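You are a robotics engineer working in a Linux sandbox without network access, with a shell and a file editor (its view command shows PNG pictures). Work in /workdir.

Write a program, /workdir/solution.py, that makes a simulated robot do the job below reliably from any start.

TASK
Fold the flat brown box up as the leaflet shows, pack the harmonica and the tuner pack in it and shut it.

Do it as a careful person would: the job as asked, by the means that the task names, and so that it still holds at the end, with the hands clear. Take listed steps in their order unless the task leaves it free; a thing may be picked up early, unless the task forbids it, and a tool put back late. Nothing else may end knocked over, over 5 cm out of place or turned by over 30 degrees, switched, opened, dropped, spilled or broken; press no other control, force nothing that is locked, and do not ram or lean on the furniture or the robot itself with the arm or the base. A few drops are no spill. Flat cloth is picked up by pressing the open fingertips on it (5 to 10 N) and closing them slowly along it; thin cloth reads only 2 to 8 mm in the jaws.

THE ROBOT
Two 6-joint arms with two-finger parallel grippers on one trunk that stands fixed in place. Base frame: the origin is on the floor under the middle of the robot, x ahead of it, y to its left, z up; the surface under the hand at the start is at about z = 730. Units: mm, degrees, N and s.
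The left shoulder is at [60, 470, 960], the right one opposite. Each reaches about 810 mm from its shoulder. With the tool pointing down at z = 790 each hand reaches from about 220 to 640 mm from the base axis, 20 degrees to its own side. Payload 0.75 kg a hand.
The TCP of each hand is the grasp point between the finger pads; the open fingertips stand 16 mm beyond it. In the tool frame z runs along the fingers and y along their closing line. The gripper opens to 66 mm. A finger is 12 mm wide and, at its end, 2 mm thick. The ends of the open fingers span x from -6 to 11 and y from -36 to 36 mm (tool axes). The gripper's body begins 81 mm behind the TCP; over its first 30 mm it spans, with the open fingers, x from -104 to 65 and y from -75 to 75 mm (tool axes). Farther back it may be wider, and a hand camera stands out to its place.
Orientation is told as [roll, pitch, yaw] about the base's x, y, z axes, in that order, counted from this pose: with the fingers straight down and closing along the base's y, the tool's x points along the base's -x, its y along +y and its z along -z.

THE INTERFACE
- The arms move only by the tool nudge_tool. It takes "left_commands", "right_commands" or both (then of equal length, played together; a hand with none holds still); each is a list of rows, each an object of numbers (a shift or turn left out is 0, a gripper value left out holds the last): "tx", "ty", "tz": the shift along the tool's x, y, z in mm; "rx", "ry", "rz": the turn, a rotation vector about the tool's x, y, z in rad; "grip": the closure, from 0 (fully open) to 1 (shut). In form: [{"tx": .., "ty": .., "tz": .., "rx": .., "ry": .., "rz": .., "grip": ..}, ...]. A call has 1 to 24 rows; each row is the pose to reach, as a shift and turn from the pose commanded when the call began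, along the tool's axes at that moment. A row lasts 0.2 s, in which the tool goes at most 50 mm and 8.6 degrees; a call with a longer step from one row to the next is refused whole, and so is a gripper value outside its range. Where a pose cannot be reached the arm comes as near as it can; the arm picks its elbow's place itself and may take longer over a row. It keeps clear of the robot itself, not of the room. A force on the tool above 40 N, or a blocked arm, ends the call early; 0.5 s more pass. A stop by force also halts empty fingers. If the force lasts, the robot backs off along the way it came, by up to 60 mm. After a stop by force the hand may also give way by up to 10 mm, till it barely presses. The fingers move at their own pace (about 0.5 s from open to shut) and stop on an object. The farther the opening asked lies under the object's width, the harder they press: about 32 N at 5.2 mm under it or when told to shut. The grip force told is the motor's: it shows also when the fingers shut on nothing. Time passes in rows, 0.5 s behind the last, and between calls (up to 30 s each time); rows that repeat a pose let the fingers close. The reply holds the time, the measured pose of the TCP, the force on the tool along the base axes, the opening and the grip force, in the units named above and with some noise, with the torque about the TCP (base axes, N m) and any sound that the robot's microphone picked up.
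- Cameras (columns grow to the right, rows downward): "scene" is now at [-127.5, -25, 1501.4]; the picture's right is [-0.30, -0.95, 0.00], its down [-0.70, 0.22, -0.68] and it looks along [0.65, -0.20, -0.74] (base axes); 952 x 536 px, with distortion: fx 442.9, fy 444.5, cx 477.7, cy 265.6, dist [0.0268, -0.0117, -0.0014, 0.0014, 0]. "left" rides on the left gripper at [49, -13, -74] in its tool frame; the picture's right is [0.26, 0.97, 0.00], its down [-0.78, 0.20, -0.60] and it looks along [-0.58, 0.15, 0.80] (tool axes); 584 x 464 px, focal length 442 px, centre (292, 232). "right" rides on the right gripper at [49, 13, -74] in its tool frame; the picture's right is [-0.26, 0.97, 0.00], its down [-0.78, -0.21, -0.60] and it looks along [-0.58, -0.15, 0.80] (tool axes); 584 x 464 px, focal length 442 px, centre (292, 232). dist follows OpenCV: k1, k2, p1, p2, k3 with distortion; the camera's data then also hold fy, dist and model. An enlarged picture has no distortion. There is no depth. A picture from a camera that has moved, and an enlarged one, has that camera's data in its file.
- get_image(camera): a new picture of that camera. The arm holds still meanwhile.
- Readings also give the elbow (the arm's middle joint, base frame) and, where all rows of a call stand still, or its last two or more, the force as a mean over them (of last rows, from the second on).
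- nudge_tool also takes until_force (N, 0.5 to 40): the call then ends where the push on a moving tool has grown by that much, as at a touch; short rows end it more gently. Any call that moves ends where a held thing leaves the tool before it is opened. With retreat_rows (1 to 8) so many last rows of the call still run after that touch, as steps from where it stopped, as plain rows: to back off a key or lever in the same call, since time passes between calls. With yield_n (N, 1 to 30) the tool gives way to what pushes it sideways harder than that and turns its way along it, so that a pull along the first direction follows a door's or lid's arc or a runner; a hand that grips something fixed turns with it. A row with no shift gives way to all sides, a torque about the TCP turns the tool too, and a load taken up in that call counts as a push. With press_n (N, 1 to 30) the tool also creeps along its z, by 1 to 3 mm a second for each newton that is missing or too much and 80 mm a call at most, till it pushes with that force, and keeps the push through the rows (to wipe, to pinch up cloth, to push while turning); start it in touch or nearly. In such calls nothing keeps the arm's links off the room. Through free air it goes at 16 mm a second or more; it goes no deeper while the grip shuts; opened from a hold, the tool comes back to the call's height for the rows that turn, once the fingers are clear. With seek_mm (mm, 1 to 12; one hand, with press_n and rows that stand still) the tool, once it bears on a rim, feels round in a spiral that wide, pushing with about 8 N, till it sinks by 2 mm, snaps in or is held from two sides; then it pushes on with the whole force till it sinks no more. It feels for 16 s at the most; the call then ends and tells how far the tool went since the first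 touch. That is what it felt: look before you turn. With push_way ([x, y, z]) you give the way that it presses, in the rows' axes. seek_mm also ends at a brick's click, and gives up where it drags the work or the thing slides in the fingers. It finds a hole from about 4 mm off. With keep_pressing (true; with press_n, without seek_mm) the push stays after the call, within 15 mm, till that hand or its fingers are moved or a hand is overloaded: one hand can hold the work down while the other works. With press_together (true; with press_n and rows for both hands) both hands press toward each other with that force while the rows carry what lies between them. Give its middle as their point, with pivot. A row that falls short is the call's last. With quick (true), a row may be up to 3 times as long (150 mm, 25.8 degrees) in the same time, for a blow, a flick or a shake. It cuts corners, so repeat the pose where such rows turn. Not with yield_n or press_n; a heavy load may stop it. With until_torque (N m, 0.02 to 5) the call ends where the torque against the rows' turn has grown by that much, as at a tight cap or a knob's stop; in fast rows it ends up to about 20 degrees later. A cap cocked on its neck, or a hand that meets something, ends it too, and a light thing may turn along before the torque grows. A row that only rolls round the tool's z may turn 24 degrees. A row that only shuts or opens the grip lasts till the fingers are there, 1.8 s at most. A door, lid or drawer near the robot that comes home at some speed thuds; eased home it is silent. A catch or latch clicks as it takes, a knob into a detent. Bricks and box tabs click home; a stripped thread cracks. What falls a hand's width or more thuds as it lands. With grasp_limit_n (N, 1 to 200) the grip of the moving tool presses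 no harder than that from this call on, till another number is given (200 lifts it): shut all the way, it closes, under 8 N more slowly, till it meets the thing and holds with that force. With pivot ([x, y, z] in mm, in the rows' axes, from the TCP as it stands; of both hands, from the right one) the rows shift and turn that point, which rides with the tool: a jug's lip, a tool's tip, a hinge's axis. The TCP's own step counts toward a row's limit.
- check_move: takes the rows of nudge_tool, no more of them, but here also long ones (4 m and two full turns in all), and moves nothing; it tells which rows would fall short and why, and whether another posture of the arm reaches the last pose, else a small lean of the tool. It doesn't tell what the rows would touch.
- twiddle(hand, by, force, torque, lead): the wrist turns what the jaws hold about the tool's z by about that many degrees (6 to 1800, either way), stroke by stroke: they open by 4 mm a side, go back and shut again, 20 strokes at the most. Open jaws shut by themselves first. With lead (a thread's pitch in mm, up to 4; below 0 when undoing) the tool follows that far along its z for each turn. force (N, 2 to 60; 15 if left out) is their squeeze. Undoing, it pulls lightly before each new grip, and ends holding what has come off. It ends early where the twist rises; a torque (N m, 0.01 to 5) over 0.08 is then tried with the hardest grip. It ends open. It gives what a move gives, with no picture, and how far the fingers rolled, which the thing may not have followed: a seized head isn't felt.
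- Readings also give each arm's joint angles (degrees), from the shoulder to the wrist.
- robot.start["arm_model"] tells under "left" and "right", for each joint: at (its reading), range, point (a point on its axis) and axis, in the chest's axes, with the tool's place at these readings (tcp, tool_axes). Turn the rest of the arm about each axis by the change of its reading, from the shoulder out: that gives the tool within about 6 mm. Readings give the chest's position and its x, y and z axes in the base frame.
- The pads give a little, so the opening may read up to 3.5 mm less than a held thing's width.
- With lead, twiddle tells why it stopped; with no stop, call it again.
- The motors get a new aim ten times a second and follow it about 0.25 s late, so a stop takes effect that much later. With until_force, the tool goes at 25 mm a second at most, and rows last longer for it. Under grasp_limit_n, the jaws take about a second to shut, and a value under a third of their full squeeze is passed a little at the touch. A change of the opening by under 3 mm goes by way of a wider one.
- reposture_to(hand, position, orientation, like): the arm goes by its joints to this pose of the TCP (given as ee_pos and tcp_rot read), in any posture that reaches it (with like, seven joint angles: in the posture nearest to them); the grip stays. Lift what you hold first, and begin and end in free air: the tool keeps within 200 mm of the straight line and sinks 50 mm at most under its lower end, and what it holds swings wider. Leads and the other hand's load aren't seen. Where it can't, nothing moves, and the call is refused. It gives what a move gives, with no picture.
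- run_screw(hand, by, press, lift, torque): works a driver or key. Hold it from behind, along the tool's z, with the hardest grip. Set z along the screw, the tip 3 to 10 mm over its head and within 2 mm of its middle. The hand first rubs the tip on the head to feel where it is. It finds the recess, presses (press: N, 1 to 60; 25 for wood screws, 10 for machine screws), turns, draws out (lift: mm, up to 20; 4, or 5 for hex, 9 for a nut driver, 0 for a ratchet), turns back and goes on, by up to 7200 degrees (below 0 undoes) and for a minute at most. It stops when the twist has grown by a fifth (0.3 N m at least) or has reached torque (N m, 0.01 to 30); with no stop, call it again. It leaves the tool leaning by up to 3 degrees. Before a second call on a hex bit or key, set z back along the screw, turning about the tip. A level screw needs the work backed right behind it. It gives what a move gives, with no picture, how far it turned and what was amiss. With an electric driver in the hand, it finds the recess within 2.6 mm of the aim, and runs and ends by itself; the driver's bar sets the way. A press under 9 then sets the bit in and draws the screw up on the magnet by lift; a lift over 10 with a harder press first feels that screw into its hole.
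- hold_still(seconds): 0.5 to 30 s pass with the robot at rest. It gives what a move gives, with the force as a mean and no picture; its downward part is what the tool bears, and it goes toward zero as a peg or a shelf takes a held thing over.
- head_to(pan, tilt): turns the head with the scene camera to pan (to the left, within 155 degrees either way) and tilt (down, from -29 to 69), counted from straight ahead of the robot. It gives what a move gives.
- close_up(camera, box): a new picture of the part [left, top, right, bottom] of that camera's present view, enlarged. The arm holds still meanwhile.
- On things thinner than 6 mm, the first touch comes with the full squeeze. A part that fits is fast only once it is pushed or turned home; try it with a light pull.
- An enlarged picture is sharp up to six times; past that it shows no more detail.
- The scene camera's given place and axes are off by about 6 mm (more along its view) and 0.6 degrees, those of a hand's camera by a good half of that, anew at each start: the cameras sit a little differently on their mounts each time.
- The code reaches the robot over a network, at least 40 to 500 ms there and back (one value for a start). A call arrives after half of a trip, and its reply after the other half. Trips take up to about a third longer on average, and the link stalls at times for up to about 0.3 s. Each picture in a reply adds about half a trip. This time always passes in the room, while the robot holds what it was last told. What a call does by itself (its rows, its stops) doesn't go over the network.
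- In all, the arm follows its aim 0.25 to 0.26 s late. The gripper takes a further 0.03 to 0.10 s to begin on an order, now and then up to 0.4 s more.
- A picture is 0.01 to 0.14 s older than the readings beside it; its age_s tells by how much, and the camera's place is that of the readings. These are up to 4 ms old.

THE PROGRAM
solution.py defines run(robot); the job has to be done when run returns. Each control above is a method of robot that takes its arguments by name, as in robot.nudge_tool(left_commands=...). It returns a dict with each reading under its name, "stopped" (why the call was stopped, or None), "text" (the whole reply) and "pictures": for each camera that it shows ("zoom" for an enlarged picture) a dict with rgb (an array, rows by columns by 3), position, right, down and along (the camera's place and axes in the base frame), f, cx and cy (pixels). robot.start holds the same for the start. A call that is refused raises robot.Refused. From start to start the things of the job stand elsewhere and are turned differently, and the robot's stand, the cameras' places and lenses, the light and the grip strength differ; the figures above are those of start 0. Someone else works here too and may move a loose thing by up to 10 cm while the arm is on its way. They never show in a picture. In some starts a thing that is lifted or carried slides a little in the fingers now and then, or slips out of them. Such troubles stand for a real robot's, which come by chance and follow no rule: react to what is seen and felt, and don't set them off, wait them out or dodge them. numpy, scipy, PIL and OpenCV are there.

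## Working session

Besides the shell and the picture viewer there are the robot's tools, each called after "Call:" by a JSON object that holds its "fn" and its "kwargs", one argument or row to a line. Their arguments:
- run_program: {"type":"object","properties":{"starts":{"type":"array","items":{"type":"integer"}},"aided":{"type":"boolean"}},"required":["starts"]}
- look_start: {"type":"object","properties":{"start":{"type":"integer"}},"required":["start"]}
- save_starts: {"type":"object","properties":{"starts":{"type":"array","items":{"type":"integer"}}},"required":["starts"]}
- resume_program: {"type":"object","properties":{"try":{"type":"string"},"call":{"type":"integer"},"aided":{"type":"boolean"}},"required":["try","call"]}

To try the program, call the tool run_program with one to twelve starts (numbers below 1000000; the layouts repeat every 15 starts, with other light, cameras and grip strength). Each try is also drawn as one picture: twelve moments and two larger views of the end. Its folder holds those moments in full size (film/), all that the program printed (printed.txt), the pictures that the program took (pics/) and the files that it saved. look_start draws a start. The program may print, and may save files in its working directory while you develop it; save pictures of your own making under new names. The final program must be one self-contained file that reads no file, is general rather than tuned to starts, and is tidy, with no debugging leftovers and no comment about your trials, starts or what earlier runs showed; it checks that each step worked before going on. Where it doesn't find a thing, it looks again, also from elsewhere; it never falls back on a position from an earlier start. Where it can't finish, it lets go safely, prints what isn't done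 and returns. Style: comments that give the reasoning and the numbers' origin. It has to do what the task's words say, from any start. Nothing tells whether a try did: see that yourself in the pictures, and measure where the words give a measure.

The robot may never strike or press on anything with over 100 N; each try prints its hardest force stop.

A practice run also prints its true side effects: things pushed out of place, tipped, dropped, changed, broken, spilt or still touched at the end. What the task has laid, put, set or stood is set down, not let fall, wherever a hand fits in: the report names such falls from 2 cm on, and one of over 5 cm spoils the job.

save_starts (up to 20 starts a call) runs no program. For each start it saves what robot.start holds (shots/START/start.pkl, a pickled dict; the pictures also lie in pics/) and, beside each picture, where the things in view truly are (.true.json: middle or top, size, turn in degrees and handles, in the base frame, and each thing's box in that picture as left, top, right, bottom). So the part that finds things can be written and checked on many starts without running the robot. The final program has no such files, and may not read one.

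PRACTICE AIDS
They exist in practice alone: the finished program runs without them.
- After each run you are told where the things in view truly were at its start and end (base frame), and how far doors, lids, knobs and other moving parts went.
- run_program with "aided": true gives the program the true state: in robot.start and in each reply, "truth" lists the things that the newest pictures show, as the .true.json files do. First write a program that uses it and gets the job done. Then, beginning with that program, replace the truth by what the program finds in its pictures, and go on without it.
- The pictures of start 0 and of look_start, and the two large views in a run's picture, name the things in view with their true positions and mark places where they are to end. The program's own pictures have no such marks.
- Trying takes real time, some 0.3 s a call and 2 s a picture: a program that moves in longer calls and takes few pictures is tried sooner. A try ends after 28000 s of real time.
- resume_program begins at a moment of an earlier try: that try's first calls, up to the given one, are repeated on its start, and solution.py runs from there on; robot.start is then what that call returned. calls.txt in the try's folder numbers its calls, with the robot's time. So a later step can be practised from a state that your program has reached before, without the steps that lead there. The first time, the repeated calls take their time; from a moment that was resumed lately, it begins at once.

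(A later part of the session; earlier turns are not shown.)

```bash
cd /workdir; cat src/a_kin.py src/b_motion.py src/c_box.py
```

```text
import re
from functools import partial

import cv2
import numpy as np
from scipy.ndimage import gaussian_filter1d, map_coordinates
from scipy.optimize import least_squares
from scipy.spatial.transform import Rotation

# --------------------------------------------------------------------------- arms

HANDS = {"left": 1, "right": -1}            # the sign of each shoulder's y
X, Y, Z = np.eye(3)
DOWN = np.diag([-1.0, 1.0, -1.0])           # tool axes at roll = pitch = yaw = 0
FLANGE = np.array([[0, 0, 1.0], [0, 1, 0], [-1, 0, 0]])
# Link lengths as in robot.start["arm_model"].
UPPER_ARM, FOREARM, HAND = np.array([60.0, 0, 300]), 300.0, 199.8
TIP = np.array([3.6, 0, 16.5])              # middle between the fingertips, tool frame
OPEN = 66.0
REACH = 575.0       # shoulder to wrist; at 585 the shoulder joint is at its stop
PLATE = 180, 830    # x and z of the front edge of the plate that the arms stand on
# Corners of the rail, the camera and the bracket that stand out from a gripper, tool frame.
BODY = np.array([(x, y, z) for x in (-20, 20) for y in (-76, 76) for z in (-72, -100)]
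                + [(65, y, -71) for y in (-26, 26)] + [(-110, y, -93) for y in (-22, 22)])


class Trouble(Exception):
    """A step cannot go on as planned."""


def turn(axis, degrees):
    return cv2.Rodrigues(np.radians(degrees) * np.asarray(axis, float))[0]


def rotvec(R):
    return Rotation.from_matrix(R).as_rotvec()


def spin(i, radians):
    """Rotation about coordinate axis i; much quicker than the general form."""
    c, s, j, k = np.cos(radians), np.sin(radians), (i + 1) % 3, (i + 2) % 3
    R = np.eye(3)
    R[j, j], R[k, k], R[k, j], R[j, k] = c, c, s, -s
    return R


def shoulder(hand):
    return np.array([60.1, 470.0 * HANDS[hand] - 0.1, 960.0])


def forward(hand, q):
    """TCP position and axes at joint angles q, with a point on and the axis of each joint."""
    s, q = -HANDS[hand], np.radians(q)
    p, R, points, axes = shoulder(hand), np.eye(3), [], []
    chain = ((2, s, q[0], 0 * X), (1, 1, q[1], UPPER_ARM), (1, 1, q[2] - np.pi / 2, FOREARM * X),
             (0, s, q[3], 0 * X), (1, 1, q[4], 0 * X), (0, s, q[5], HAND * X))
    for i, sign, angle, link in chain:
        points.append(p)
        axes.append(R[:, i] * sign)
        R = R @ spin(i, angle * sign)
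        p = p + R @ link
    return p, R @ FLANGE, np.array(points), np.array(axes)


def inverse(hand, p, R):
    """Joint angles for a TCP pose (elbow up, wrist bent down), or None out of reach."""
    s, w = -HANDS[hand], p - HAND * R[:, 2] - shoulder(hand)
    waist, d, upper = np.arctan2(w[1], w[0]), np.linalg.norm(w), np.linalg.norm(UPPER_ARM)
    if d >= upper + FOREARM:
        return None
    up = np.arctan2(np.hypot(w[0], w[1]), w[2]) - np.arccos((upper**2 + d**2 - FOREARM**2) / (2 * upper * d))
    bend = np.pi - np.arccos((upper**2 + FOREARM**2 - d**2) / (2 * upper * FOREARM))
    lift = up - np.arctan2(UPPER_ARM[0], UPPER_ARM[2])
    M = (spin(2, waist) @ spin(1, up + bend - np.pi / 2)).T @ R @ FLANGE.T
    return np.degrees([s * waist, lift, up + bend - lift, s * np.arctan2(M[1, 0], -M[2, 0]),
                       np.arccos(np.clip(M[0, 0], -1, 1)), s * np.arctan2(M[0, 1], M[0, 2])])


def aim(fingers, closing):
    """Tool axes with the fingers along one direction and the closing line nearest another."""
    z = np.asarray(fingers, float) / np.linalg.norm(fingers)
    y = np.asarray(closing, float) - z * (z @ closing)
    y /= np.linalg.norm(y)
    return np.stack([np.cross(y, z), y, z], 1)


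def leaning(hand, tilt, closing=None):
    """Fingers down, tilted along y away from the hand's shoulder. By default they close
    along x, with the bulky camera bracket on the upper side."""
    s, t = HANDS[hand], np.radians(tilt)
    return aim([0, -s * np.sin(t), -np.cos(t)], s * X if closing is None else closing)


def spatula(hand, tilt, yaw=0.0):
    """Leaning with one finger under the other: the lower one (its tool y has the sign of
    HANDS[hand]) is a ramp that slides under a panel. The camera bracket points away from
    the robot; the other way round the wrist's roll would be at its stop."""
    s, t = HANDS[hand], np.radians(tilt)
    return turn(Z, s * yaw) @ leaning(hand, tilt, np.array([0, np.cos(t), -s * np.sin(t)]))


def read_pose(reply, hand):
    R = Rotation.from_euler("xyz", reply[hand + "_tcp_rot"], degrees=True).as_matrix() @ DOWN
    return np.array(reply[hand + "_ee_pos"], float), R

# Each joint acts as a spring behind a band of dry friction. Both were measured from the
# readings: how far a joint trails its order when moving, and how it yields to a push.
TRAIL = np.array([0.08, 0.85, 0.25, 0.18, 0.15, 0.18])      # degrees
STIFFNESS = np.array([1.2, 4.8, 3.7, 1.2, 1.8, 0.3])        # N m per degree
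FAST, SLOW = 40.0, 10.0                                     # mm per row of 0.2 s


class Way:
    """A waypoint: fingertip place and tool axes in the base frame, the opening (None keeps
    it), the force the tool is to exert there, the pace to it and rows to rest there."""

    def __init__(self, p, R, gap=None, force=(0, 0, 0), pace=FAST, rest=0):
        self.p, self.R, self.force = np.array(p, float), R, np.array(force, float)
        self.gap, self.pace, self.rest = gap, pace, rest


class Arm:
    """Turns true fingertip poses into orders for one soft, miscalibrated arm."""

    def __init__(self, hand, reply):
        self.hand = hand
        self.offset = np.zeros(6)       # true joint angles minus read ones
        self.height = 0.0               # how far the fingertips are above where those put them
        self.sag = np.zeros(6)          # what the order has to lead the reading by, at rest
        self.heading = np.zeros(6)      # which side of its friction band each joint is on
        self.gap = OPEN
        self.adopt(reply)

    def adopt(self, reply):
        """Take the measured pose as the ordered one, as the robot does after a stop."""
        self.order = read_pose(reply, self.hand)
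        self.q = inverse(self.hand, *self.order)
        self.force = np.zeros(3)

    def tip(self, q=None):
        p, R = forward(self.hand, (self.q if q is None else q) + self.offset)[:2]
        return p + R @ TIP + self.height * Z, R

    def solve(self, p, R):
        """The readings of the joints at which the fingertips truly have this pose."""
        q = inverse(self.hand, p - R @ TIP - self.height * Z, R)
        if q is None:
            raise Trouble("a place is out of the %s hand's reach" % self.hand)
        return q - self.offset

    def plan(self, ways):
        """One (joints, opening, force) for each row along the waypoints."""
        rows, (p, R), force, gap, ways = [], self.tip(), self.force, self.gap, list(ways)
        while ways:
            w = ways.pop(0)
            ends = np.array([self.solve(p, R), self.solve(w.p, w.R)])
            if np.ptp(ends[:, 5]) > 110:        # the shortest turn may lead over the wrist's stop
                ways[:0] = [Way((p + w.p) / 2, self.tip(ends.mean(0))[1], pace=w.pace), w]
                continue
            spun, to_gap = rotvec(R.T @ w.R), gap if w.gap is None else w.gap
            n = int(np.ceil(max(1, np.linalg.norm(w.p - p) / w.pace, np.degrees(np.linalg.norm(spun)) / 7.5,
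                                np.linalg.norm(w.force - force) / 6) - 1e-6))
            rows += [(self.solve(p + (w.p - p) * f, R @ Rotation.from_rotvec(spun * f).as_matrix()),
                      gap + (to_gap - gap) * f, force + (w.force - force) * f)
                     for f in list(np.arange(1, n + 1) / n) + [1.0] * w.rest]
            p, R, force, gap = w.p, w.R, w.force, to_gap
        return rows

    def advance(self, q, gap, force):
        """The order that brings the joints to q while the fingertip exerts the force."""
        self.heading = np.clip(self.heading + (q - self.q) / 0.1, -1, 1)
        self.q, self.gap, self.force = q, gap, force
        p, R, points, axes = forward(self.hand, q)
        torque = np.cross(axes, p + R @ TIP - points) @ force / 1000
        return forward(self.hand, q + self.sag + TRAIL * self.heading + torque / STIFFNESS)[:2] + (gap,)


class Rig:
    """The robot with both arms."""

    def __init__(self, robot):
        self.robot, self.reading, self.sounds = robot, robot.start, ""
        self.arms = {hand: Arm(hand, robot.start) for hand in HANDS}

    def call(self, name, **arguments):
        reply = getattr(self.robot, name)(**arguments)
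        if "left_ee_pos" in reply:
            self.reading = reply
        self.sounds += " ".join(line for line in reply["text"].split("\n") if "heard" in line)
        return reply

    def joints(self, hand):
        return inverse(hand, *read_pose(self.reading, hand))

    def tip(self, hand):
        """Where the fingertips truly are."""
        return self.arms[hand].tip(self.joints(hand))

    def gap(self, hand):
        return self.reading[hand + "_finger_gap"]

    def move(self, settle=False, carrying=False, **ways):
        """Play the waypoints given for each hand together. With settle the hands end in
        free air, and what they fall short by there is added to later orders."""
        plans = {hand: self.arms[hand].plan(w) for hand, w in ways.items()}
        rows = [{hand: self.arms[hand].advance(*plan[min(i, len(plan) - 1)]) for hand, plan in plans.items()}
                for i in range(max(map(len, plans.values())))]
        while rows:
            rows = self.divided(rows)
            stop = self.send(rows[:24])
            if not stop:
                rows = rows[24:]
                continue
            # The robot takes card that slides between the open fingers for a lost load.
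            row = re.search(r"row (\d+).*held thing left", stop)
            if row and not carrying:
                rows = rows[int(row.group(1)) - (len(rows) > 1 and int(row.group(1)) > 1):]
                continue
            for hand in plans:
                self.arms[hand].adopt(self.reading)
            raise Trouble(stop)
        for hand in plans if settle else ():
            arm = self.arms[hand]
            if np.linalg.norm(self.tip(hand)[0] - arm.tip()[0]) > 25:
                raise Trouble("something is in the %s hand's way" % hand)
            arm.sag = arm.sag + 0.8 * (arm.q - self.joints(hand))

    def divided(self, rows):
        """The rows with steps put in where one would exceed the 50 mm or 8.6 degrees allowed."""
        last, out = {hand: self.arms[hand].order for hand in rows[0]}, []
        for new in rows:
            shift = {hand: new[hand][0] - last[hand][0] for hand in new}
            spun = {hand: rotvec(last[hand][1].T @ new[hand][1]) for hand in new}
            n = 1 + int(max(max(np.linalg.norm(shift[hand]) / 49, np.degrees(np.linalg.norm(spun[hand])) / 8.4)
                            for hand in new))
            out += [{hand: (last[hand][0] + shift[hand] * f,
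                            last[hand][1] @ Rotation.from_rotvec(spun[hand] * f).as_matrix(), new[hand][2])
                     for hand in new} for f in np.arange(1, n + 1) / n]
            last = new
        return out

    def send(self, rows):
        """One call of the robot; returns why it was stopped, if it was."""
        commands = {}
        for hand in rows[0]:
            p0, R0 = self.arms[hand].order
            commands[hand + "_commands"] = [
                dict(zip(("tx", "ty", "tz", "rx", "ry", "rz", "grip"),
                         map(float, np.r_[R0.T @ (p - p0), rotvec(R0.T @ R), np.clip(1 - gap / OPEN, 0, 1)])))
                for p, R, gap in (row[hand] for row in rows)]
        reply = self.call("nudge_tool", **commands)
        for hand in rows[0]:
            self.arms[hand].order = read_pose(reply, hand) if reply["stopped"] else rows[-1][hand][:2]
        return reply["stopped"]
# ---------------------------------------------------------------------------- the box
# The box frame has its origin under the middle of the floor, y towards the front wall and
# z up. All sizes were measured in pictures of the flat blank.

BOARD_TOP, BOARD_WIDTH, CARD = 738.0, 330.0, 3.0


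def mirrored(half):
    return half + [(-x, y) for x, y in half[::-1]]


def make_panels():
    """name: (parent, outward direction, distance of the crease from the middle, flat outline)"""
    panels = {
        "floor": (None, None, 0, mirrored([(86.5, -81.5), (86.5, 81.5)])),
        "front": ("floor", Y, 81.5, mirrored([(86.5, 81.5), (87.8, 85), (87.8, 134.5)])),
        "top": ("front", Y, 134.5, mirrored([(83.8, 134.5), (83.8, 141.2)])),
        "inner": ("top", Y, 141.2, mirrored([(83.8, 141.2), (81, 192), (65.5, 192), (63.8, 195),
                                             (32, 195), (30.3, 192)])),
        "back": ("floor", -Y, 81.5, mirrored([(86.4, -134.7), (86.4, -81.5)])),
        "lid": ("back", -Y, 134.7, mirrored([(82.3, -287.7), (82.3, -134.7)])),
        "flap": ("lid", -Y, 287.7, mirrored([(66, -332.3), (77, -287.7)])),
    }
    ear = [(89.6, 78.3), (137.6, 78.3), (137.6, 118), (127.5, 137.8), (89.6, 137.8)]
    wing = [(82.3, -281), (127, -263.8), (127, -190.3), (118, -173), (109, -160), (100, -150),
            (90.7, -143), (82.3, -141)]
    for s in (1, -1):
        for name, parent, outward, crease, outline in (
                ("side", "floor", s * X, 86.5, [(86.5, -78.3), (139.3, -78.3), (139.3, 78.3), (86.5, 78.3)]),
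                ("front ear", ("side", s), Y, 78.3, ear),
                ("back ear", ("side", s), -Y, 78.3, [(x, -y) for x, y in ear[::-1]]),
                ("wing", "lid", s * X, 82.3, wing)):
            panels[name, s] = (parent, outward, crease, [(s * x, y) for x, y in outline[::s]])
    return panels


PANELS = make_panels()


def inside(outline, points):
    """Which of the points lie within the outline."""
    a = np.array(outline, float)
    b = np.roll(a, -1, 0)
    x, y = points[:, :1], points[:, 1:2]
    crosses = (a[:, 1] > y) != (b[:, 1] > y)
    at = a[:, 0] + (y - a[:, 1]) * (b[:, 0] - a[:, 0]) / np.where(crosses, b[:, 1] - a[:, 1], 1)
    return (crosses & (x < at)).sum(1) % 2 == 1


def finger(which, gap):
    """Points on the last 48 mm of a finger (which: the sign of its tool y), from TIP.
    It tapers on all four sides, as measured in pictures."""
    depth, across = (a.ravel() for a in np.meshgrid(np.arange(0, 48.1, 0.5), np.linspace(0, 1, 5)))
    x = (-5.1 - 0.376 * depth) * (1 - across) + (5.1 + 0.298 * depth) * across
    return np.concatenate([np.stack([x, which * (gap / 2 + y), -depth], 1)
                           for y in (0.107 * depth, 1.8 + 0.46 * depth)])


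class Box:
    """Where the box lies and how far each crease is folded."""

    def __init__(self, x, y, yaw):
        self.put(x, y, yaw)
        self.angles = dict.fromkeys(PANELS, 0.0)
        self.folded = None, None

    def put(self, x, y, yaw):
        self.p, self.yaw, self.R = np.array([x, y, BOARD_TOP]), yaw, turn(Z, yaw)

    def fold(self, name, angles=()):
        """Rotation and shift that take a panel from the flat blank into the box frame."""
        parent, outward, crease, _ = PANELS[name]
        if parent is None:
            return np.eye(3), np.zeros(3)
        R0, p0 = self.fold(parent, angles)
        R = turn(np.cross(outward, Z), dict(angles).get(name, self.angles[name]))
        hinge = outward * crease + Z * CARD / 2
        return R0 @ R, p0 + R0 @ (hinge - R @ hinge)

    def folds(self):
        """The rotations and the shifts of all panels."""
        key = tuple(self.angles.values())
        if self.folded[0] != key:
            self.folded = key, [np.array(a) for a in zip(*map(self.fold, PANELS))]
        return self.folded[1]

    def corners(self, angles=()):
        """The corners of all panels in the base frame."""
        placed = [(np.array(PANELS[name][3]), *self.fold(name, angles)) for name in PANELS]
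        return self.p + np.concatenate([outline @ R[:, :2].T + p for outline, R, p in placed]) @ self.R.T

    def way(self, p, R, gap=None, force=(0, 0, 0), **how):
        """A waypoint given in the box frame."""
        return Way(self.p + self.R @ np.asarray(p, float), self.R @ R, gap, self.R @ np.asarray(force, float), **how)


def touching(name, placed, spot, R, gap, which):
    """TIP's place at which a finger, its tip over a spot of the flat blank, just touches the
    outer face of that panel, placed as given. A finger that slants meets the panel's edge
    before its tip meets the face, which this takes into account. which = 0 is both fingers."""
    Rp, pp = placed
    local = Rp.T @ R
    tip = np.array([*spot, 0.0]) - local @ (Y * which * gap / 2)
    points = tip + np.concatenate([finger(w, gap) for w in ([which] if which else [1, -1])]) @ local.T
    over = inside(PANELS[name][3], points)
    return pp + Rp @ (tip - Z * (points[over, 2].max() if over.any() else 0))


def hooking(name, placed, depth, R, gap, which):
    """TIP's place, in the cross-section square to a panel's crease, at which a finger that
    comes from outside meets the panel with its tip that far below the free edge."""
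    (Rp, pp), (_, outward, crease, outline) = placed, PANELS[name]
    end = max(np.array(outline) @ outward[:2])
    section = [outward * end + Z * z for z in np.arange(0, CARD + 0.1, 0.5)]
    section = pp + np.array(section + [outward * r for r in np.arange(crease, end, 0.5)]) @ Rp.T
    points = finger(which, gap) @ R.T
    z = section[0, 2] - depth - points[:, 2].min()
    level = np.abs(section[:, 2:] - z - points[:, 2]) < 0.5
    return outward * ((section @ outward)[:, None] - points @ outward)[level].max() + Z * z


def lowest(R, gap):
    """How far the fingers reach below TIP."""
    return -min((finger(w, gap) @ R.T)[:, 2].min() for w in (1, -1))
```

```bash
cd /workdir; cat src/d_eyes.py
```

```text
# ---------------------------------------------------------------------------- seeing

FLUTE = 8.5         # pitch of the corrugation, which shows as dashes on edges cut across it
# Place and axes of each hand's camera in the tool frame.
MOUNTS = {"left": (np.array([48.6, -12.7, -74.5]), aim([-0.577, 0.153, 0.802], [-0.776, 0.205, -0.597])),
          "right": (np.array([48.5, 12.8, -73.8]), aim([-0.577, -0.153, 0.802], [-0.776, -0.205, -0.597]))}


def unit(vectors):
    return vectors / (np.linalg.norm(vectors, axis=-1, keepdims=True) + 1e-9)


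def dot(a, b):
    return (a * b).sum(-1)


def bulk(hand, q, gap):
    """Balls (x, y, z, radius) that together hold an arm."""
    p, R, joints, _ = forward(hand, q)
    tool = np.array([(2, w * (gap / 2 + 0.25 * d), 16 - d, 7 + 0.3 * d) for w in (1, -1) for d in range(0, 80, 10)]
                    + [(0, y, -70, 27) for y in range(-60, 61, 30)] + [(0, 0, z, 42) for z in (-110, -150, -190)]
                    + [(54, -13 * HANDS[hand], -68, 24), (-82, 0, -98, 38), (-42, 0, -100, 26)])
    links = np.concatenate([np.linspace(joints[1], joints[2], 8), np.linspace(joints[2], joints[4], 8)])
    return np.r_[np.c_[p + tool[:, :3] @ R.T, tool[:, 3]], np.c_[links, np.full(len(links), 40)]]


class View:
    """A picture without distortion, and where it was taken from."""

    def __init__(self, camera, picture, arms, board):
        self.camera, self.arms, self.board = camera, arms, board
        self.rgb = picture["rgb"].astype(np.float32)
        self.focus = np.array([picture["f"], picture.get("fy", picture["f"])])
        self.centre = np.array([picture["cx"], picture["cy"]]) - 0.5
        u, _, v = np.linalg.svd(np.stack([picture[k] for k in ("right", "down", "along")], 1))
        self.given = self.pose = np.array(picture["position"], float), u @ v
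        # Brown card stands out from the grey board and arms in any light.
        card = cv2.GaussianBlur(self.rgb[..., 0] - 0.5 * self.rgb[..., 2], (0, 0), 0.7)
        self.card = card / np.percentile(card, 90)

    def pixels(self, points):
        local = (points - self.pose[0]) @ self.pose[1]
        return self.centre + self.focus * local[..., :2] / np.maximum(local[..., 2:], 1)

    def scale(self, point):
        """Pixels to the millimetre at a point."""
        return self.focus[0] / np.linalg.norm(point - self.pose[0])

    def shows(self, points):
        """Which points are in the picture, with neither an arm nor their plate before them."""
        eye, uv = self.pose[0], self.pixels(points)
        rays, balls = points - eye, self.arms[:, :3] - eye
        along = np.minimum(unit(rays) @ balls.T, np.linalg.norm(rays, axis=1)[:, None])
        hidden = (dot(balls, balls) - along * (2 * unit(rays) @ balls.T - along) < self.arms[:, 3] ** 2) & (along > 45)
        plate = eye[0] + rays[:, 0] * (PLATE[1] - eye[2]) / rays[:, 2] < PLATE[0] + 4
        return ~hidden.any(1) & ~plate & ((uv > 3) & (uv < np.array(self.card.shape[::-1]) - 4)).all(1)

    def on_black(self, points):
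        """Which points have the board behind them, rather than the table, which is as light as card."""
        if self.board is None:
            return True
        rays = points - self.pose[0]
        behind = points + rays * (BOARD_TOP - points[:, 2:]) / rays[:, 2:]
        return np.abs((behind - self.board.p) @ self.board.R[:, 0]) < BOARD_WIDTH / 2 - 5

    def at(self, pixels, image):
        """Values at pixels; NaN outside the picture."""
        return map_coordinates(image, [pixels[..., 1], pixels[..., 0]], order=1, cval=np.nan)

    def project(self, points, extents, outward):
        """Pieces of edge as they lie in the picture: middles, extents and outward normals."""
        uv = self.pixels(points)
        along = self.pixels(points + extents / 2) - self.pixels(points - extents / 2)
        normal = unit(along[:, ::-1] * [1, -1])
        return uv, along, normal * np.sign(dot(self.pixels(points + outward) - uv, normal))[:, None]

    def likeness(self, uv, along, normal, fluted, reach, blur):
        """How much each piece looks like its kind of edge, at offsets along its normal. A rim
        is a drop from card to something dark; a fluted edge is a band that flickers."""
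        offsets = np.arange(-reach - 4 * blur, reach + 4 * blur + 0.1, 0.5)
        patch = self.at(uv[:, None, None] + offsets[:, None, None] * normal[:, None, None]
                        + (np.arange(12)[:, None] - 5.5) / 8 * along[:, None, None], self.card)

        def smooth(profile, times=1, order=0):
            return gaussian_filter1d(profile, 2 * blur * times, axis=1, order=order, truncate=3 / times ** 0.5)

        flicker = np.abs(patch[..., 4:] - patch[..., :-4]).mean(2)
        value = np.where(fluted[:, None], 4 * (smooth(flicker) - smooth(flicker, 3)),
                         -5 * blur * smooth(patch.mean(2), order=1)) / (smooth(patch.mean(2)) + 0.1)
        keep = np.abs(offsets) <= reach
        return offsets[keep], np.nan_to_num(value[:, keep])

    def find(self, uv, along, normal, fluted, reach, blur=1.2):
        """The pixels at which the pieces are found, and which of them are."""
        offsets, value = self.likeness(uv, along, normal, fluted, reach, blur)
        best = np.argmax(np.minimum(value, 0.5 + 0.2 * value) * (1 - 0.4 * (offsets / reach) ** 2), 1)
        k = np.clip(best, 1, len(offsets) - 2)
        a, b, c = (value[np.arange(len(k)), k + i] for i in (-1, 0, 1))
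        shift = offsets[k] + 0.25 * np.clip((a - c) / np.minimum(a - 2 * b + c, -1e-6), -2, 2)
        return uv + shift[:, None] * normal, (b > 0.24) & (k == best)

    def best_of(self, uv, normal, blur):
        """Which of many placings (rows of uv) of rims with these normals fits best."""
        level = cv2.GaussianBlur(np.clip(self.card, 0, 0.7), (0, 0), blur)
        slope = np.pad(np.stack(np.gradient(level)[::-1], -1) * blur, ((1, 1), (1, 1), (0, 0)))
        u, v = (np.clip(uv[..., i] + 1.5, 0, slope.shape[1 - i] - 1).astype(int) for i in (0, 1))
        return np.argmin(np.maximum(dot(slope[v, u], normal), -0.13).sum(-1))


def cut_up(a, b, length):
    """Middles and extents of the pieces of a line that keep clear of its ends."""
    n, step = int(np.linalg.norm(b - a) / length - 0.3), unit(b - a) * length
    return [((a + b) / 2 + (i - (n - 1) / 2) * step, step) for i in range(n)]


def make_pieces():
    """The outlines of the flat panels in pieces: panel, middle, extent, outward normal and
    whether the piece is a crease."""
    pieces = []
    for k, (*_, outline) in enumerate(PANELS.values()):
        corners = np.c_[outline, np.full(len(outline), CARD / 2)]
        for a, b in zip(corners, np.roll(corners, -1, 0)):
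            for middle, extent in cut_up(a, b, FLUTE):
                out = np.cross(unit(extent), Z)
                out = -out if inside(outline, middle[None] + out / 2)[0] else out
                crease = any(inside(other, middle[None] + out / 2)[0] for *_, other in PANELS.values())
                pieces.append((k, middle, extent, out, crease))
    return map(np.array, zip(*pieces))


class Outline:
    """The pieces of the box's edges that a view shows."""

    PANEL, MIDDLE, EXTENT, OUT, CREASE = make_pieces()

    def __init__(self, box, view, names=PANELS, flutes=True, whole=False):
        R, p = box.folds()
        eye = box.R.T @ (view.pose[0] - box.p)
        eyes = np.einsum("kji,kj->ki", R, eye - p)         # the eye as each flat panel sees it
        mine = np.isin(self.PANEL, [k for k, name in enumerate(PANELS) if name in names])
        panel, middle, extent, out, crease = (a[mine] for a in (self.PANEL, self.MIDDLE, self.EXTENT, self.OUT, self.CREASE))
        ray = unit(eyes[panel] - middle)
        side = unit(np.cross(extent, ray))
        side *= np.sign(dot(side, out) + 1e-9)[:, None]
        facing = (np.abs(out[:, 0]) > 0.5) & ~crease & (dot(ray, out) > 0)
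        fluted = facing & (dot(ray, out) > 0.64) & flutes
        middle = middle + side * CARD / 2 * np.where(crease, 1, np.abs(side[:, 2]) * ~facing)[:, None]

        def covered(points, beyond):
            """Whether the ray to each point meets a panel before it, or that far beyond."""
            points, hit = np.einsum("kij,kj->ki", R[panel], points) + p[panel], False
            for k, (*_, outline) in enumerate(PANELS.values()):
                local = (points - p[k]) @ R[k]
                back = unit(eyes[k] - local)
                t = (CARD / 2 - local[:, 2]) / np.where(np.abs(back[:, 2]) > 1e-6, back[:, 2], 1e-6)
                hit = hit | (t > -beyond) & (panel != k) & inside(outline, local + t[:, None] * back)
            return hit

        rim = ~covered(middle + 2 * side, 500) & ~covered(middle + 5 * side, 500)
        keep = ~covered(middle, -4) & (fluted | rim) & (np.abs(dot(unit(extent), ray)) < 0.9)
        if not whole:
            points = box.p + (np.einsum("kij,kj->ki", R[panel], middle) + p[panel]) @ box.R.T
            keep &= view.shows(points) & (facing | view.on_black(points))
        self.panel, self.fluted = panel[keep], fluted[keep]
        self.flat = middle[keep], extent[keep], side[keep]

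    def pieces(self, box):
        """Middles, extents and outward normals in the base frame."""
        R, p = box.folds()
        middle, extent, side = (np.einsum("kij,kj->ki", (box.R @ R)[self.panel], a) for a in self.flat)
        return middle + p[self.panel] @ box.R.T + box.p, extent, side


def solve(misses, x, prior, spread, scale):
    """Parameters near a prior that make the misses (pixels) small; those far above the scale
    count little, as they come from other things' edges."""
    def costs(x):
        miss = misses(x)
        return np.r_[np.sign(miss) * scale * np.sqrt(np.log1p((miss / scale) ** 2)), (x - prior) / spread]
    return least_squares(costs, x, x_scale=spread, max_nfev=12).x


def moved(pose, error):
    """A pose shifted (mm) and turned (degrees) in its own axes."""
    return pose[0] + pose[1] @ error[:3], pose[1] @ turn(error[3:], 1)


def finger_rims():
    """Pieces of the open fingers' ends and near edges as a hand's camera sees them (tool
    frame, measured in pictures). Here the dark side is the inner one."""
    pieces = []
    for w in (1, -1):
        corner = TIP + [4.8, w * 33.1, -0.6]
        for line, inward in ((-8.4 * X, w * Y - Z), (np.array([5.3, w * 8.9, -24]), w * Y - X)):
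            pieces += [(*piece, inward) for piece in cut_up(corner, corner + line, np.linalg.norm(line) / 6.5)]
    return [np.array(a) for a in zip(*pieces)]


def grid(*axes):
    return np.stack(np.meshgrid(*axes), -1).reshape(-1, len(axes))


def family(name):
    """A panel and all that hang on it."""
    return [name] + [n for child in PANELS if PANELS[child][0] == name for n in family(child)]


def best_placing(view, pieces, about, tries):
    """Of many shifts and turns (x, y, degrees) of rims, the one that fits best."""
    points, normal = pieces[0], view.project(*pieces)[2]
    arm, angle = (points - about) * [1, 1, 0], np.radians(tries[:, 2:])[..., None]
    placed = points + arm * (np.cos(angle) - 1) + np.cross(Z, arm) * np.sin(angle) + (tries * [1, 1, 0])[:, None]
    return tries[view.best_of(view.pixels(placed), normal, 5 * view.scale(about))]


def search(view, box, shift, spin_by):
    """Put the box where its rims fit best, within a shift (mm) and a turn (degrees)."""
    pieces, steps = [a[::2] for a in Outline(box, view, flutes=False, whole=True).pieces(box)], np.arange(-shift, shift + 1, 8.0)
    dx, dy, by = best_placing(view, pieces, box.p, grid(steps, steps, np.arange(-spin_by, spin_by + 1, 3.0)))
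    box.put(box.p[0] + dx, box.p[1] + dy, box.yaw + by)


def fit(view, box, names=PANELS, free=()):
    """Refine the box's pose and the angles of the free creases on the edges of the named
    panels. Returns the share of the pieces of edge that bear that out."""
    def place(x):
        box.put(*x[:3])
        box.angles.update(zip(free, x[3:]))

    def misses(x):
        place(x)
        return dot(view.pixels(outline.pieces(box)[0]) - found, normal)[seen]

    x = prior = np.array([*box.p[:2], box.yaw, *(box.angles[name] for name in free)])
    spread, scale = np.r_[5, 5, 2.5, [4] * len(free)], view.scale(box.p)
    for reach in (9, 5, 2.5, 2):
        outline = Outline(box, view, names)
        uv, along, normal = view.project(*outline.pieces(box))
        found, seen = view.find(uv, along, normal, outline.fluted, reach * scale, 0.8 * scale)
        x = solve(misses, x, prior, spread, reach * scale / 4)
        place(x)
    return (np.abs(misses(x)) < 0.9 * scale).sum() / (len(seen) + 5)


def scan(view, box, name, low, high):
    """Set a crease to the angle that the box's edges bear out best: those that are found
    count for an angle, those that are missing against it, and fluted ones twice, as nothing
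    else looks like them. Where the view cannot tell, the expected angle wins."""
    names, scale, expected = family(name), view.scale(box.p), box.angles[name]
    lever = max(max(np.array(PANELS[n][3]) @ PANELS[name][1][:2]) for n in names) - PANELS[name][2]

    def support(angle):
        box.angles[name] = angle
        outline = Outline(box, view)
        value = view.likeness(*view.project(*outline.pieces(box)), outline.fluted, 2 * scale, 0.8 * scale)[1].max(1)
        return ((value > 0.24) - 0.45) @ (1 + outline.fluted) - abs(angle - expected) / 30

    box.angles[name] = max(np.arange(low, high, np.degrees(3 / lever)), key=support)


def locate(view, box, scans, locked):
    """Find the box near where it was, and measure the scanned creases. Returns the share of
    its edges that agree."""
    unsure = {panel for name, *_ in scans for panel in family(name)}
    free = [name for name in PANELS if (box.angles[name] or name in unsure) and name not in locked]
    fit(view, box, [name for name in PANELS if name not in unsure], [name for name in free if name not in unsure])
    for name, low, high in scans:
        scan(view, box, name, low, high)
    return fit(view, box, free=[name for name in free if box.angles[name] or name == "lid"])


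def find_board(view, box):
    """The board's middle line near the box, from its far edge: a rim of the light table, which
    shows 3 mm within the board's width."""
    def edge(x):
        R = turn(Z, x[1])
        along = np.arange(-440, 290, 12.0)[:, None] * R[:, 1]
        return box.p + (x[0] + BOARD_WIDTH / 2 - 3) * R[:, 0] + along, 0 * along + 12 * R[:, 1], 0 * along - R[:, 0]

    x = best_placing(view, edge([0, 0]), box.p, grid(np.arange(-110, 111, 4.0), [0], np.arange(-8, 8.1, 1)))[::2]
    for reach in (8, 3):
        uv, along, normal = view.project(*edge(x))
        found, seen = view.find(uv, along, normal, np.zeros(len(uv), bool), reach * view.scale(box.p))
        x = solve(lambda x: dot(view.pixels(edge(x)[0]) - found, normal)[seen], x, x, np.array([20, 5]), reach / 4)
    return Box(*(box.p + x[0] * turn(Z, x[1])[:, 0])[:2], x[1]) if seen.sum() > 20 else None


def find_item(view, name, near=None):
    """An item's x, y and the yaw of its length, or None. At one of many thresholds, a patch
    of its colour has to have the outline of the orange pack, or of the harmonica's cover,
    which is brighter than the board and bluer than wood or card."""
    red, green, blue = np.moveaxis(cv2.GaussianBlur(view.rgb, (0, 0), 1), 2, 0)
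    if name == "harmonica":
        colour, corners = blue - 0.6 * red, grid([-42, 42], [-10.5, 10.5], [17, 20])
    else:
        colour, corners = red - 1.2 * green, grid([-35, 35], [-24, 24], [0, 22])
    directions, fits = np.array([turn(Z, a)[:2, 0] for a in range(0, 360, 12)]).T, []
    for threshold in 14 * 1.25 ** np.arange(9):
        mask = cv2.morphologyEx((colour > threshold).astype(np.uint8), cv2.MORPH_OPEN, np.ones((3, 3)))
        for patch in cv2.findContours(mask, cv2.RETR_LIST, cv2.CHAIN_APPROX_SIMPLE)[0]:
            (*middle, ), sides, _ = cv2.minAreaRect(patch)
            ray = view.pose[1] @ np.r_[(middle - view.centre) / view.focus, 1]
            guess = view.pose[0] + ray * (BOARD_TOP + corners[:, 2].mean() - view.pose[0][2]) / ray[2]
            scale, extent = view.scale(guess), (patch[:, 0] @ directions).max(0)
            if (ray[2] > 0 or cv2.contourArea(patch) < 500 * scale ** 2 or max(sides) > 170 * scale
                    or patch.min() == 0 or (patch == np.array(mask.shape[::-1]) - 1).any()
                    or abs((guess - view.board.p) @ view.board.R[:, 0]) > BOARD_WIDTH / 2 + 70
                    or near is not None and np.linalg.norm(guess[:2] - near[:2]) > 130):
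                continue

            def misses(x):
                points = [x[0], x[1], BOARD_TOP] + corners @ turn(Z, x[2]).T
                return ((view.pixels(points) @ directions).max(0) - extent) / scale

            x = min((np.r_[guess[:2], yaw] for yaw in range(0, 180, 15)), key=lambda x: np.abs(misses(x)).mean())
            x = solve(misses, x, x, np.array([50, 50, 500]), 4)
            fits.append((np.abs(misses(x)).mean(), *x))
    note(view, fits)
    return np.array(min(fits)[1:]) if fits and min(fits)[0] < 1.8 else None


class Eyes:
    """The three cameras and their errors."""

    def __init__(self, rig):
        self.rig, self.board = rig, None
        self.errors = {camera: np.zeros(6) for camera in ("scene", *HANDS)}
        rig.call("head_to", pan=0, tilt=52)
        self.whole = self.view("scene", rig.call("get_image", camera="scene")["pictures"]["scene"])

    def view(self, camera, picture):
        rig = self.rig
        arms = [bulk(hand, rig.joints(hand) + rig.arms[hand].offset, rig.gap(hand)) for hand in HANDS]
        view = View(camera, picture, np.concatenate(arms), self.board)
        if camera in HANDS:     # the camera's given place tells the joints' angles at that moment
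            R = view.given[1] @ MOUNTS[camera][1].T
            view.joints = inverse(camera, view.given[0] - R @ MOUNTS[camera][0], R)
        return self.aimed(view)

    def aimed(self, view):
        """The view, with its pose set by the present calibration."""
        pose = view.given
        if view.camera in HANDS:
            view.tool = p, R = forward(view.camera, view.joints + self.rig.arms[view.camera].offset)[:2]
            pose = p + R @ MOUNTS[view.camera][0], R @ MOUNTS[view.camera][1]
        view.pose = moved(pose, self.errors[view.camera])
        return view

    def scene(self, points, margin):
        """An enlarged picture that shows the points and a margin (mm) round them."""
        uv = self.whole.pixels(np.concatenate([points + margin * (X + Y), points - margin * (X + Y)]))
        size = np.array(self.whole.card.shape[::-1])
        part = np.r_[np.clip(uv.min(0), 0, size - 40), np.clip(uv.max(0), 40, size)].astype(int).tolist()
        return self.view("scene", self.rig.call("close_up", camera="scene", box=part)["pictures"]["zoom"])

    def hand(self, hand):
        return self.view(hand, self.rig.call("get_image", camera=hand)["pictures"][hand])

    def calibrate(self, box, views):
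        """The arms' joint offsets, the cameras' errors and the flat blank's pose that explain
        all pictures of it. The fingers in a hand's pictures tie its camera to the tool.
        Returns whether most edges agree in each camera; if not, nothing is changed."""
        rims = finger_rims()

        def place(x):
            box.put(*x[:3])
            self.errors["scene"] = x[3:9]
            for hand, (offset, error) in zip(HANDS, x[9:].reshape(2, 2, 6)):
                self.rig.arms[hand].offset, self.errors[hand] = offset, error
            for view in views:
                self.aimed(view)

        def in_base(view, on_hand, pieces):
            p, R = view.tool if on_hand else (box.p, box.R)
            return p + pieces[0] @ R.T, pieces[1] @ R.T, pieces[2] @ R.T

        def misses(x, cameras=self.errors):
            place(x)
            return np.concatenate([dot(view.pixels(in_base(view, on_hand, pieces)[0]) - found, normal)[seen]
                                   for view, on_hand, pieces, normal, found, seen in matches if view.camera in cameras])

        # The spreads are the errors that the robot's description owns up to.
        x = prior = np.r_[box.p[:2], box.yaw, np.zeros(30)]
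        spread = np.r_[20, 20, 2, 6, 6, 9, [0.6] * 3, ([1.2] * 6 + [3.5] * 3 + [0.35] * 3) * 2]
        shifts = np.arange(-72, 73, 6)
        for step, reach in enumerate((12, 8, 4, 2.5)):
            place(x)
            matches = []
            for view in views:
                blank = Outline(box, view, flutes=False, whole=view.camera in HANDS).flat
                for on_hand, pieces in [(False, blank)] + [(True, rims)] * (view.camera in HANDS):
                    uv, along, normal = view.project(*in_base(view, on_hand, pieces))
                    if step == 0 and view.camera in HANDS:
                        tries = grid(shifts / 2, shifts / 2, [0]) if on_hand else grid(shifts, shifts, np.radians([-5, -2.5, 0, 2.5, 5]))
                        placed = uv + tries[:, None, :2] + tries[:, 2:, None] * (uv - view.centre)[:, ::-1] * [-1, 1]
                        uv = placed[view.best_of(placed, normal, 5)]
                    matches.append((view, on_hand, pieces, normal, *view.find(uv, along, normal, np.zeros(len(uv), bool), reach)))
            x = solve(misses, x, prior, spread, reach / 4)
        agreed = min(np.mean(np.abs(misses(x, [camera])) < 1.5) for camera in self.errors)
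        say("agreed %.2f" % agreed)
        place(x if agreed > 0.7 else prior)
        return agreed > 0.7
```

```bash
cd /workdir; cat dev/devkit.py dev/fine.py dev/dryall.sh dev/brief.py dev/show.sh dev/ed.py
```

```text
import pickle,copy,time,itertools,builtins
def print(*a):
    if Dev.dry: return builtins.print(*a)
    with open('log.txt','a') as fh: builtins.print(*a,file=fh)
np.set_printoptions(precision=1,suppress=True,linewidth=170)
NAMES={'left side':('side',1),'right side':('side',-1),'left front ear':('front ear',1),'right front ear':('front ear',-1),'left back ear':('back ear',1),'right back ear':('back ear',-1),'left lid wing':('wing',1),'right lid wing':('wing',-1),'front wall':'front','wall top':'top','inner wall':'inner','back wall':'back','lid':'lid','lid flap':'flap','':'floor'}
def short(k): return k if isinstance(k,str) else k[0].replace('front ','f').replace('back ','b')+'+-'[k[1]<0]
class Dev: shown={}; n=0; tr={}; dry=False; gauge=None; log=[]; step=-1; share=0; seen_at=0; view=None; notes=None; fallback=True; sees=True; resume=None; stop=99; after=None
_call=Rig.call
def call(self,name,**k):
    r=_call(self,name,**k); Dev.n+=1
    for t in r.get('truth',[]):
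        n=t['name'].replace('flat brown box','').strip(); Dev.tr[NAMES.get(n,n)]=(Dev.n,t)
    if r.get('stopped'): print('STOP',Dev.n,r['stopped'][:150])
    for l in r.get('text','').split('\n'):
        if 'heard' in l.lower() or 'short' in l: print('   #',Dev.n,l[:200])
    return r
Rig.call=call
_view=Eyes.view
def view(self,camera,picture):
    v=Dev.view=_view(self,camera,picture); v.n=Dev.n; v.raw={k:x for k,x in picture.items() if k!='rgb'}; return v
Eyes.view=view
def say(*a): print(*a)
def note(o,x): Dev.notes=x
def record(kind,**k):
    v=Dev.view
    Dev.log.append(dict(kind=kind,step=Dev.step,n=v.n,camera=v.camera,raw=v.raw,arms=v.arms,pose=v.pose,gauge=Dev.gauge,truth={n:t for n,(c,t) in Dev.tr.items() if c==v.n},**k))
    pickle.dump(Dev.log,open('log.pkl','wb'))
def true_pose():
    k,t=Dev.tr['floor']; c=np.array(t['centre'][:2],float); yaw=t['yaw']%360-180; num=den=0
    for n,(kk,u) in Dev.tr.items():
        if kk==k and n in('lid','flap','inner','front','back'):
            d=np.array(u['centre'][:2])-c
            if abs(d[1])>60: num+=-d[0]*d[1]; den+=d[1]**2
    if den>2e4: yaw=np.clip(np.degrees(num/den),yaw-.5,yaw+.5)
    return np.r_[c,yaw]
def calibrated(job,views):
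    if Dev.dry: return
    if 'floor' in Dev.tr: Dev.gauge=np.r_[job.box.p[:2],job.box.yaw]-true_pose()
    print('calibrated: gauge',Dev.gauge,'heights',np.array([a.height for a in job.rig.arms.values()]),'board',job.board and (round((job.box.R.T@(job.board.p-job.box.p))[0],1),round(job.board.yaw-job.box.yaw,1)))
    pickle.dump([(v.camera,v.n,v.raw,v.arms) for v in views],open('survey.pkl','wb'))
def checked_look(share):
    Dev.share=share
    if Dev.step==0: print('blank %.2f'%share)
    return 1 if Dev.fallback and Dev.gauge is not None else share
def state(job):
    rig,box=job.rig,job.box; o=[]
    for h in HANDS:
        p,R=rig.tip(h); g=rig.arms[h].tip()[0]
        o.append('%s%s e%s F%s g%.0f'%(h[0].upper(),np.round(box.R.T@(p-box.p)).astype(int),np.round(p-g).astype(int),np.round(rig.reading[h+'_ft_force']).astype(int),rig.gap(h)))
    return ' '.join(o).replace('  ',' ').replace('[ ','[')
def changes(job):
    o=[]
    for n,(k,t) in Dev.tr.items():
        if 'now' in t and k==Dev.n and abs(t['now']-Dev.shown.get(n,0))>=2:
            Dev.shown[n]=t['now']; o.append('%s %.0f'%(short(n),t['now']))
    return ', '.join(o)
def off(job):
    if Dev.gauge is None or Dev.tr['floor'][0]!=Dev.n: return None
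    return np.r_[job.box.p[:2],job.box.yaw]-true_pose()-Dev.gauge
def see(job,tag,at=(0,0,20),half=200):
    if Dev.dry or not (Dev.sees or tag=='trouble'): return
    job.eyes.scene(np.array([job.box.p+at]),half*.75)
    print('  %d %s:'%(Dev.n,tag),state(job),'|',off(job),Dev.tr['floor'][1]['tilt'] if Dev.tr else '',changes(job))
_look=Job.look
def look(job,*scans):
    if Dev.dry: return
    box=job.box; before=(box.p.copy(),box.yaw,dict(box.angles)); r=None
    try: _look(job,*scans)
    except Trouble as e: r=e
    record('look',before=before,scans=scans,locked=set(job.locked),after=(box.p.copy(),box.yaw,dict(box.angles)))
    e=off(job); bad={}
    for n,(k,t) in Dev.tr.items():
        if k==Dev.n and 'now' in t and n not in job.locked and abs(t['now']-box.angles[n])>(3 if n in('back','lid') else 7): bad[n]=t['now']
    print(' %d look %.2f moved %s err %s'%(Dev.n,Dev.share,np.r_[box.R.T@(box.p-before[0])][:2],e),' '.join('%s=%.0f'%(short(s[0]),box.angles[s[0]]) for s in scans),'|',changes(job),
          ('| WRONG '+' '.join('%s %.0f/%.0f'%(short(n),box.angles[n],a) for n,a in bad.items())) if bad else '')
    if Dev.fallback:
        if e is not None and (np.abs(e[:2]).max()>2.5 or abs(e[2])>1.3): print('   POSE FROM TRUTH'); box.put(*(true_pose()+Dev.gauge))
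        box.angles.update({n:a for n,a in bad.items() if box.angles[n] or abs(a)>10 or n in [s[0] for s in scans]})
    if r: raise r
Job.look=look
def checked_item(job,name,place):
    if Dev.dry: t=Dev.T[name]; Dev.items.pop(name[:5],0); return np.r_[t['centre'][:2],t['yaw']]
    record('item',name=name,board=(job.board.p,job.board.yaw))
    if name not in Dev.tr: print(' %d item'%Dev.n,name,place); return place
    k,t=Dev.tr[name]; true=np.r_[t['centre'][:2],t['yaw']]+Dev.gauge
    e=None if place is None else np.r_[place[:2]-true[:2],(place[2]-true[2]+90)%180-90]
    print(' %d item'%Dev.n,name,Dev.view.camera,'err',e,'res',np.array(sorted(f[0] for f in Dev.notes)[:3]),'in box',job.box.R.T@(np.r_[true[:2],t['centre'][2]]-job.box.p),t['yaw'],t['tilt'],'' if k==Dev.n else 'old')
    return true if Dev.fallback and k==Dev.n and (e is None or np.abs(e).max()>6) else place
def stage(what,job):
    Dev.step+=1
    if Dev.dry: return Dev.stage('%d'%Dev.step)
    d=dict(arms={h:a.__dict__ for h,a in job.rig.arms.items()},box=job.box.__dict__,job={k:getattr(v,'__dict__',v) for k,v in job.__dict__.items() if k not in('rig','box','eyes')},
           errors=job.eyes.errors,dev={k:getattr(Dev,k) for k in('n','tr','gauge','shown')})
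    pickle.dump(d,open('state_%d.pkl'%Dev.step,'wb')); print('== %d %s: call %d t %.0f'%(Dev.step,what,Dev.n,job.rig.reading['t']))
def resumed(job):
    if Dev.resume is None: Dev.step=Dev.dry-1; return itertools.islice(job.steps(),int(Dev.dry),Dev.stop)
    run,k=Dev.resume; d=pickle.load(open('/workdir/runs/%s/state_%d.pkl'%(run,k),'rb')); job.box.__dict__.update(d['box']); job.__dict__.update(d['job'])
    job.board=Box(0,0,0); job.board.__dict__.update(d['job']['board']); job.eyes.errors=d['errors']; job.eyes.board=job.board
    for h,a in d['arms'].items(): job.rig.arms[h].__dict__.update(a)
    d['dev']['n']+=Dev.n
    for kk,v in d['dev'].items(): setattr(Dev,kk,v)
    Dev.step=k-1
    if Dev.after: Dev.after(job)
    return itertools.islice(job.steps(),k,Dev.stop)
# one call and one picture for each waypoint of the longer moves
def fine(at,half,least=3):
    _move=Rig.move
    def move(self,settle=False,carrying=False,**ways):
        n=max(map(len,ways.values()))
        if n>=least and any(hasattr(w,'angles') for ws in ways.values() for w in ws):
            for i in range(n):
                _move(self,**{h:[w[i]] for h,w in ways.items() if i<len(w)}); s=Dev.sees; Dev.sees=True
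                see(Dev.job,' '.join(h[0]+str({short(k):round(v) for k,v in getattr(w[i],'angles',{}).items()}).replace("'",'') for h,w in ways.items() if i<len(w)),at,half); Dev.sees=s
        else: _move(self,settle,carrying,**ways)
    Rig.move=move
_res=resumed
def resumed(job): Dev.job=job; return _res(job)
def once():
    def achieve(s,a,c):
        try: a(); return c()
        except Trouble as t: print(t); see(s,'trouble',(0,0,60),200)
    Job.achieve=achieve
def afresh(**angles):
    def after(job):
        for a in job.rig.arms.values(): a.adopt(job.rig.reading); a.gap=job.rig.gap(a.hand)
        job.box.angles.update(angles)
    Dev.after=after
cd /workdir; (python3 dev/dry.py 0,1,2,3,4,5,6 $1 > /tmp/a.txt 2>&1 & python3 dev/dry.py 7,8,9,10,11,12,13,14 $1 > /tmp/b.txt 2>&1; wait); cat /tmp/a.txt /tmp/b.txt | python3 dev/drysum.py
import sys,re,glob
for run in sys.argv[1:]:
  for d in sorted(glob.glob('/workdir/runs/'+run+'*')):
    print('####',d.split('/')[-1]); step=''
    for l in open(d+'/log.txt'):
        l=l.rstrip()
        if l.startswith('=='): step=l.split()[1]+'@'+l.split()[-3]; continue
        if 'skim' in l or 'goal' in l or l.startswith('blank') or l.startswith('agreed 1'): continue
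        m=re.match(r' \d+ look (\S+) moved',l)
        if m and float(m.group(1))>.55 and 'WRONG' not in l and step.split('@')[0] not in('19',): continue
        if 'heard: click, click' in l: continue
        if l.startswith('Trouble: stopped'): continue
        l=re.sub(r'np.float64','',l); l=re.sub(r'\(the readings.*','',l); l=re.sub(r' in box .*','',l); l=re.sub(r'; the commanded.*','',l)
        print(step,l[:190])
cut -c1-230 /workdir/runs/$1*/log.txt | sed 's/R\[.*g0 |//; s/ \[[-0-9. ]*\] 0 / | /' | grep -v "l{}" | sed "s,np.float64,,g; s,(the readings.*,,"
class F:
    def __init__(s,p): s.p='/workdir/'+p; s.s=open(s.p).read()
    def sub(s,a,b,cnt=1):
        assert a in s.s,a
        s.s=s.s.replace(a,b) if cnt==0 else s.s.replace(a,b,cnt)
    def between(s,a,b,new):
        i=s.s.index(a); j=s.s.index(b,i) if b else len(s.s); s.s=s.s[:i]+new+s.s[j:]
    def __enter__(s): return s
    def __exit__(s,t,*a):
        if t is None: open(s.p,'w').write(s.s)
```

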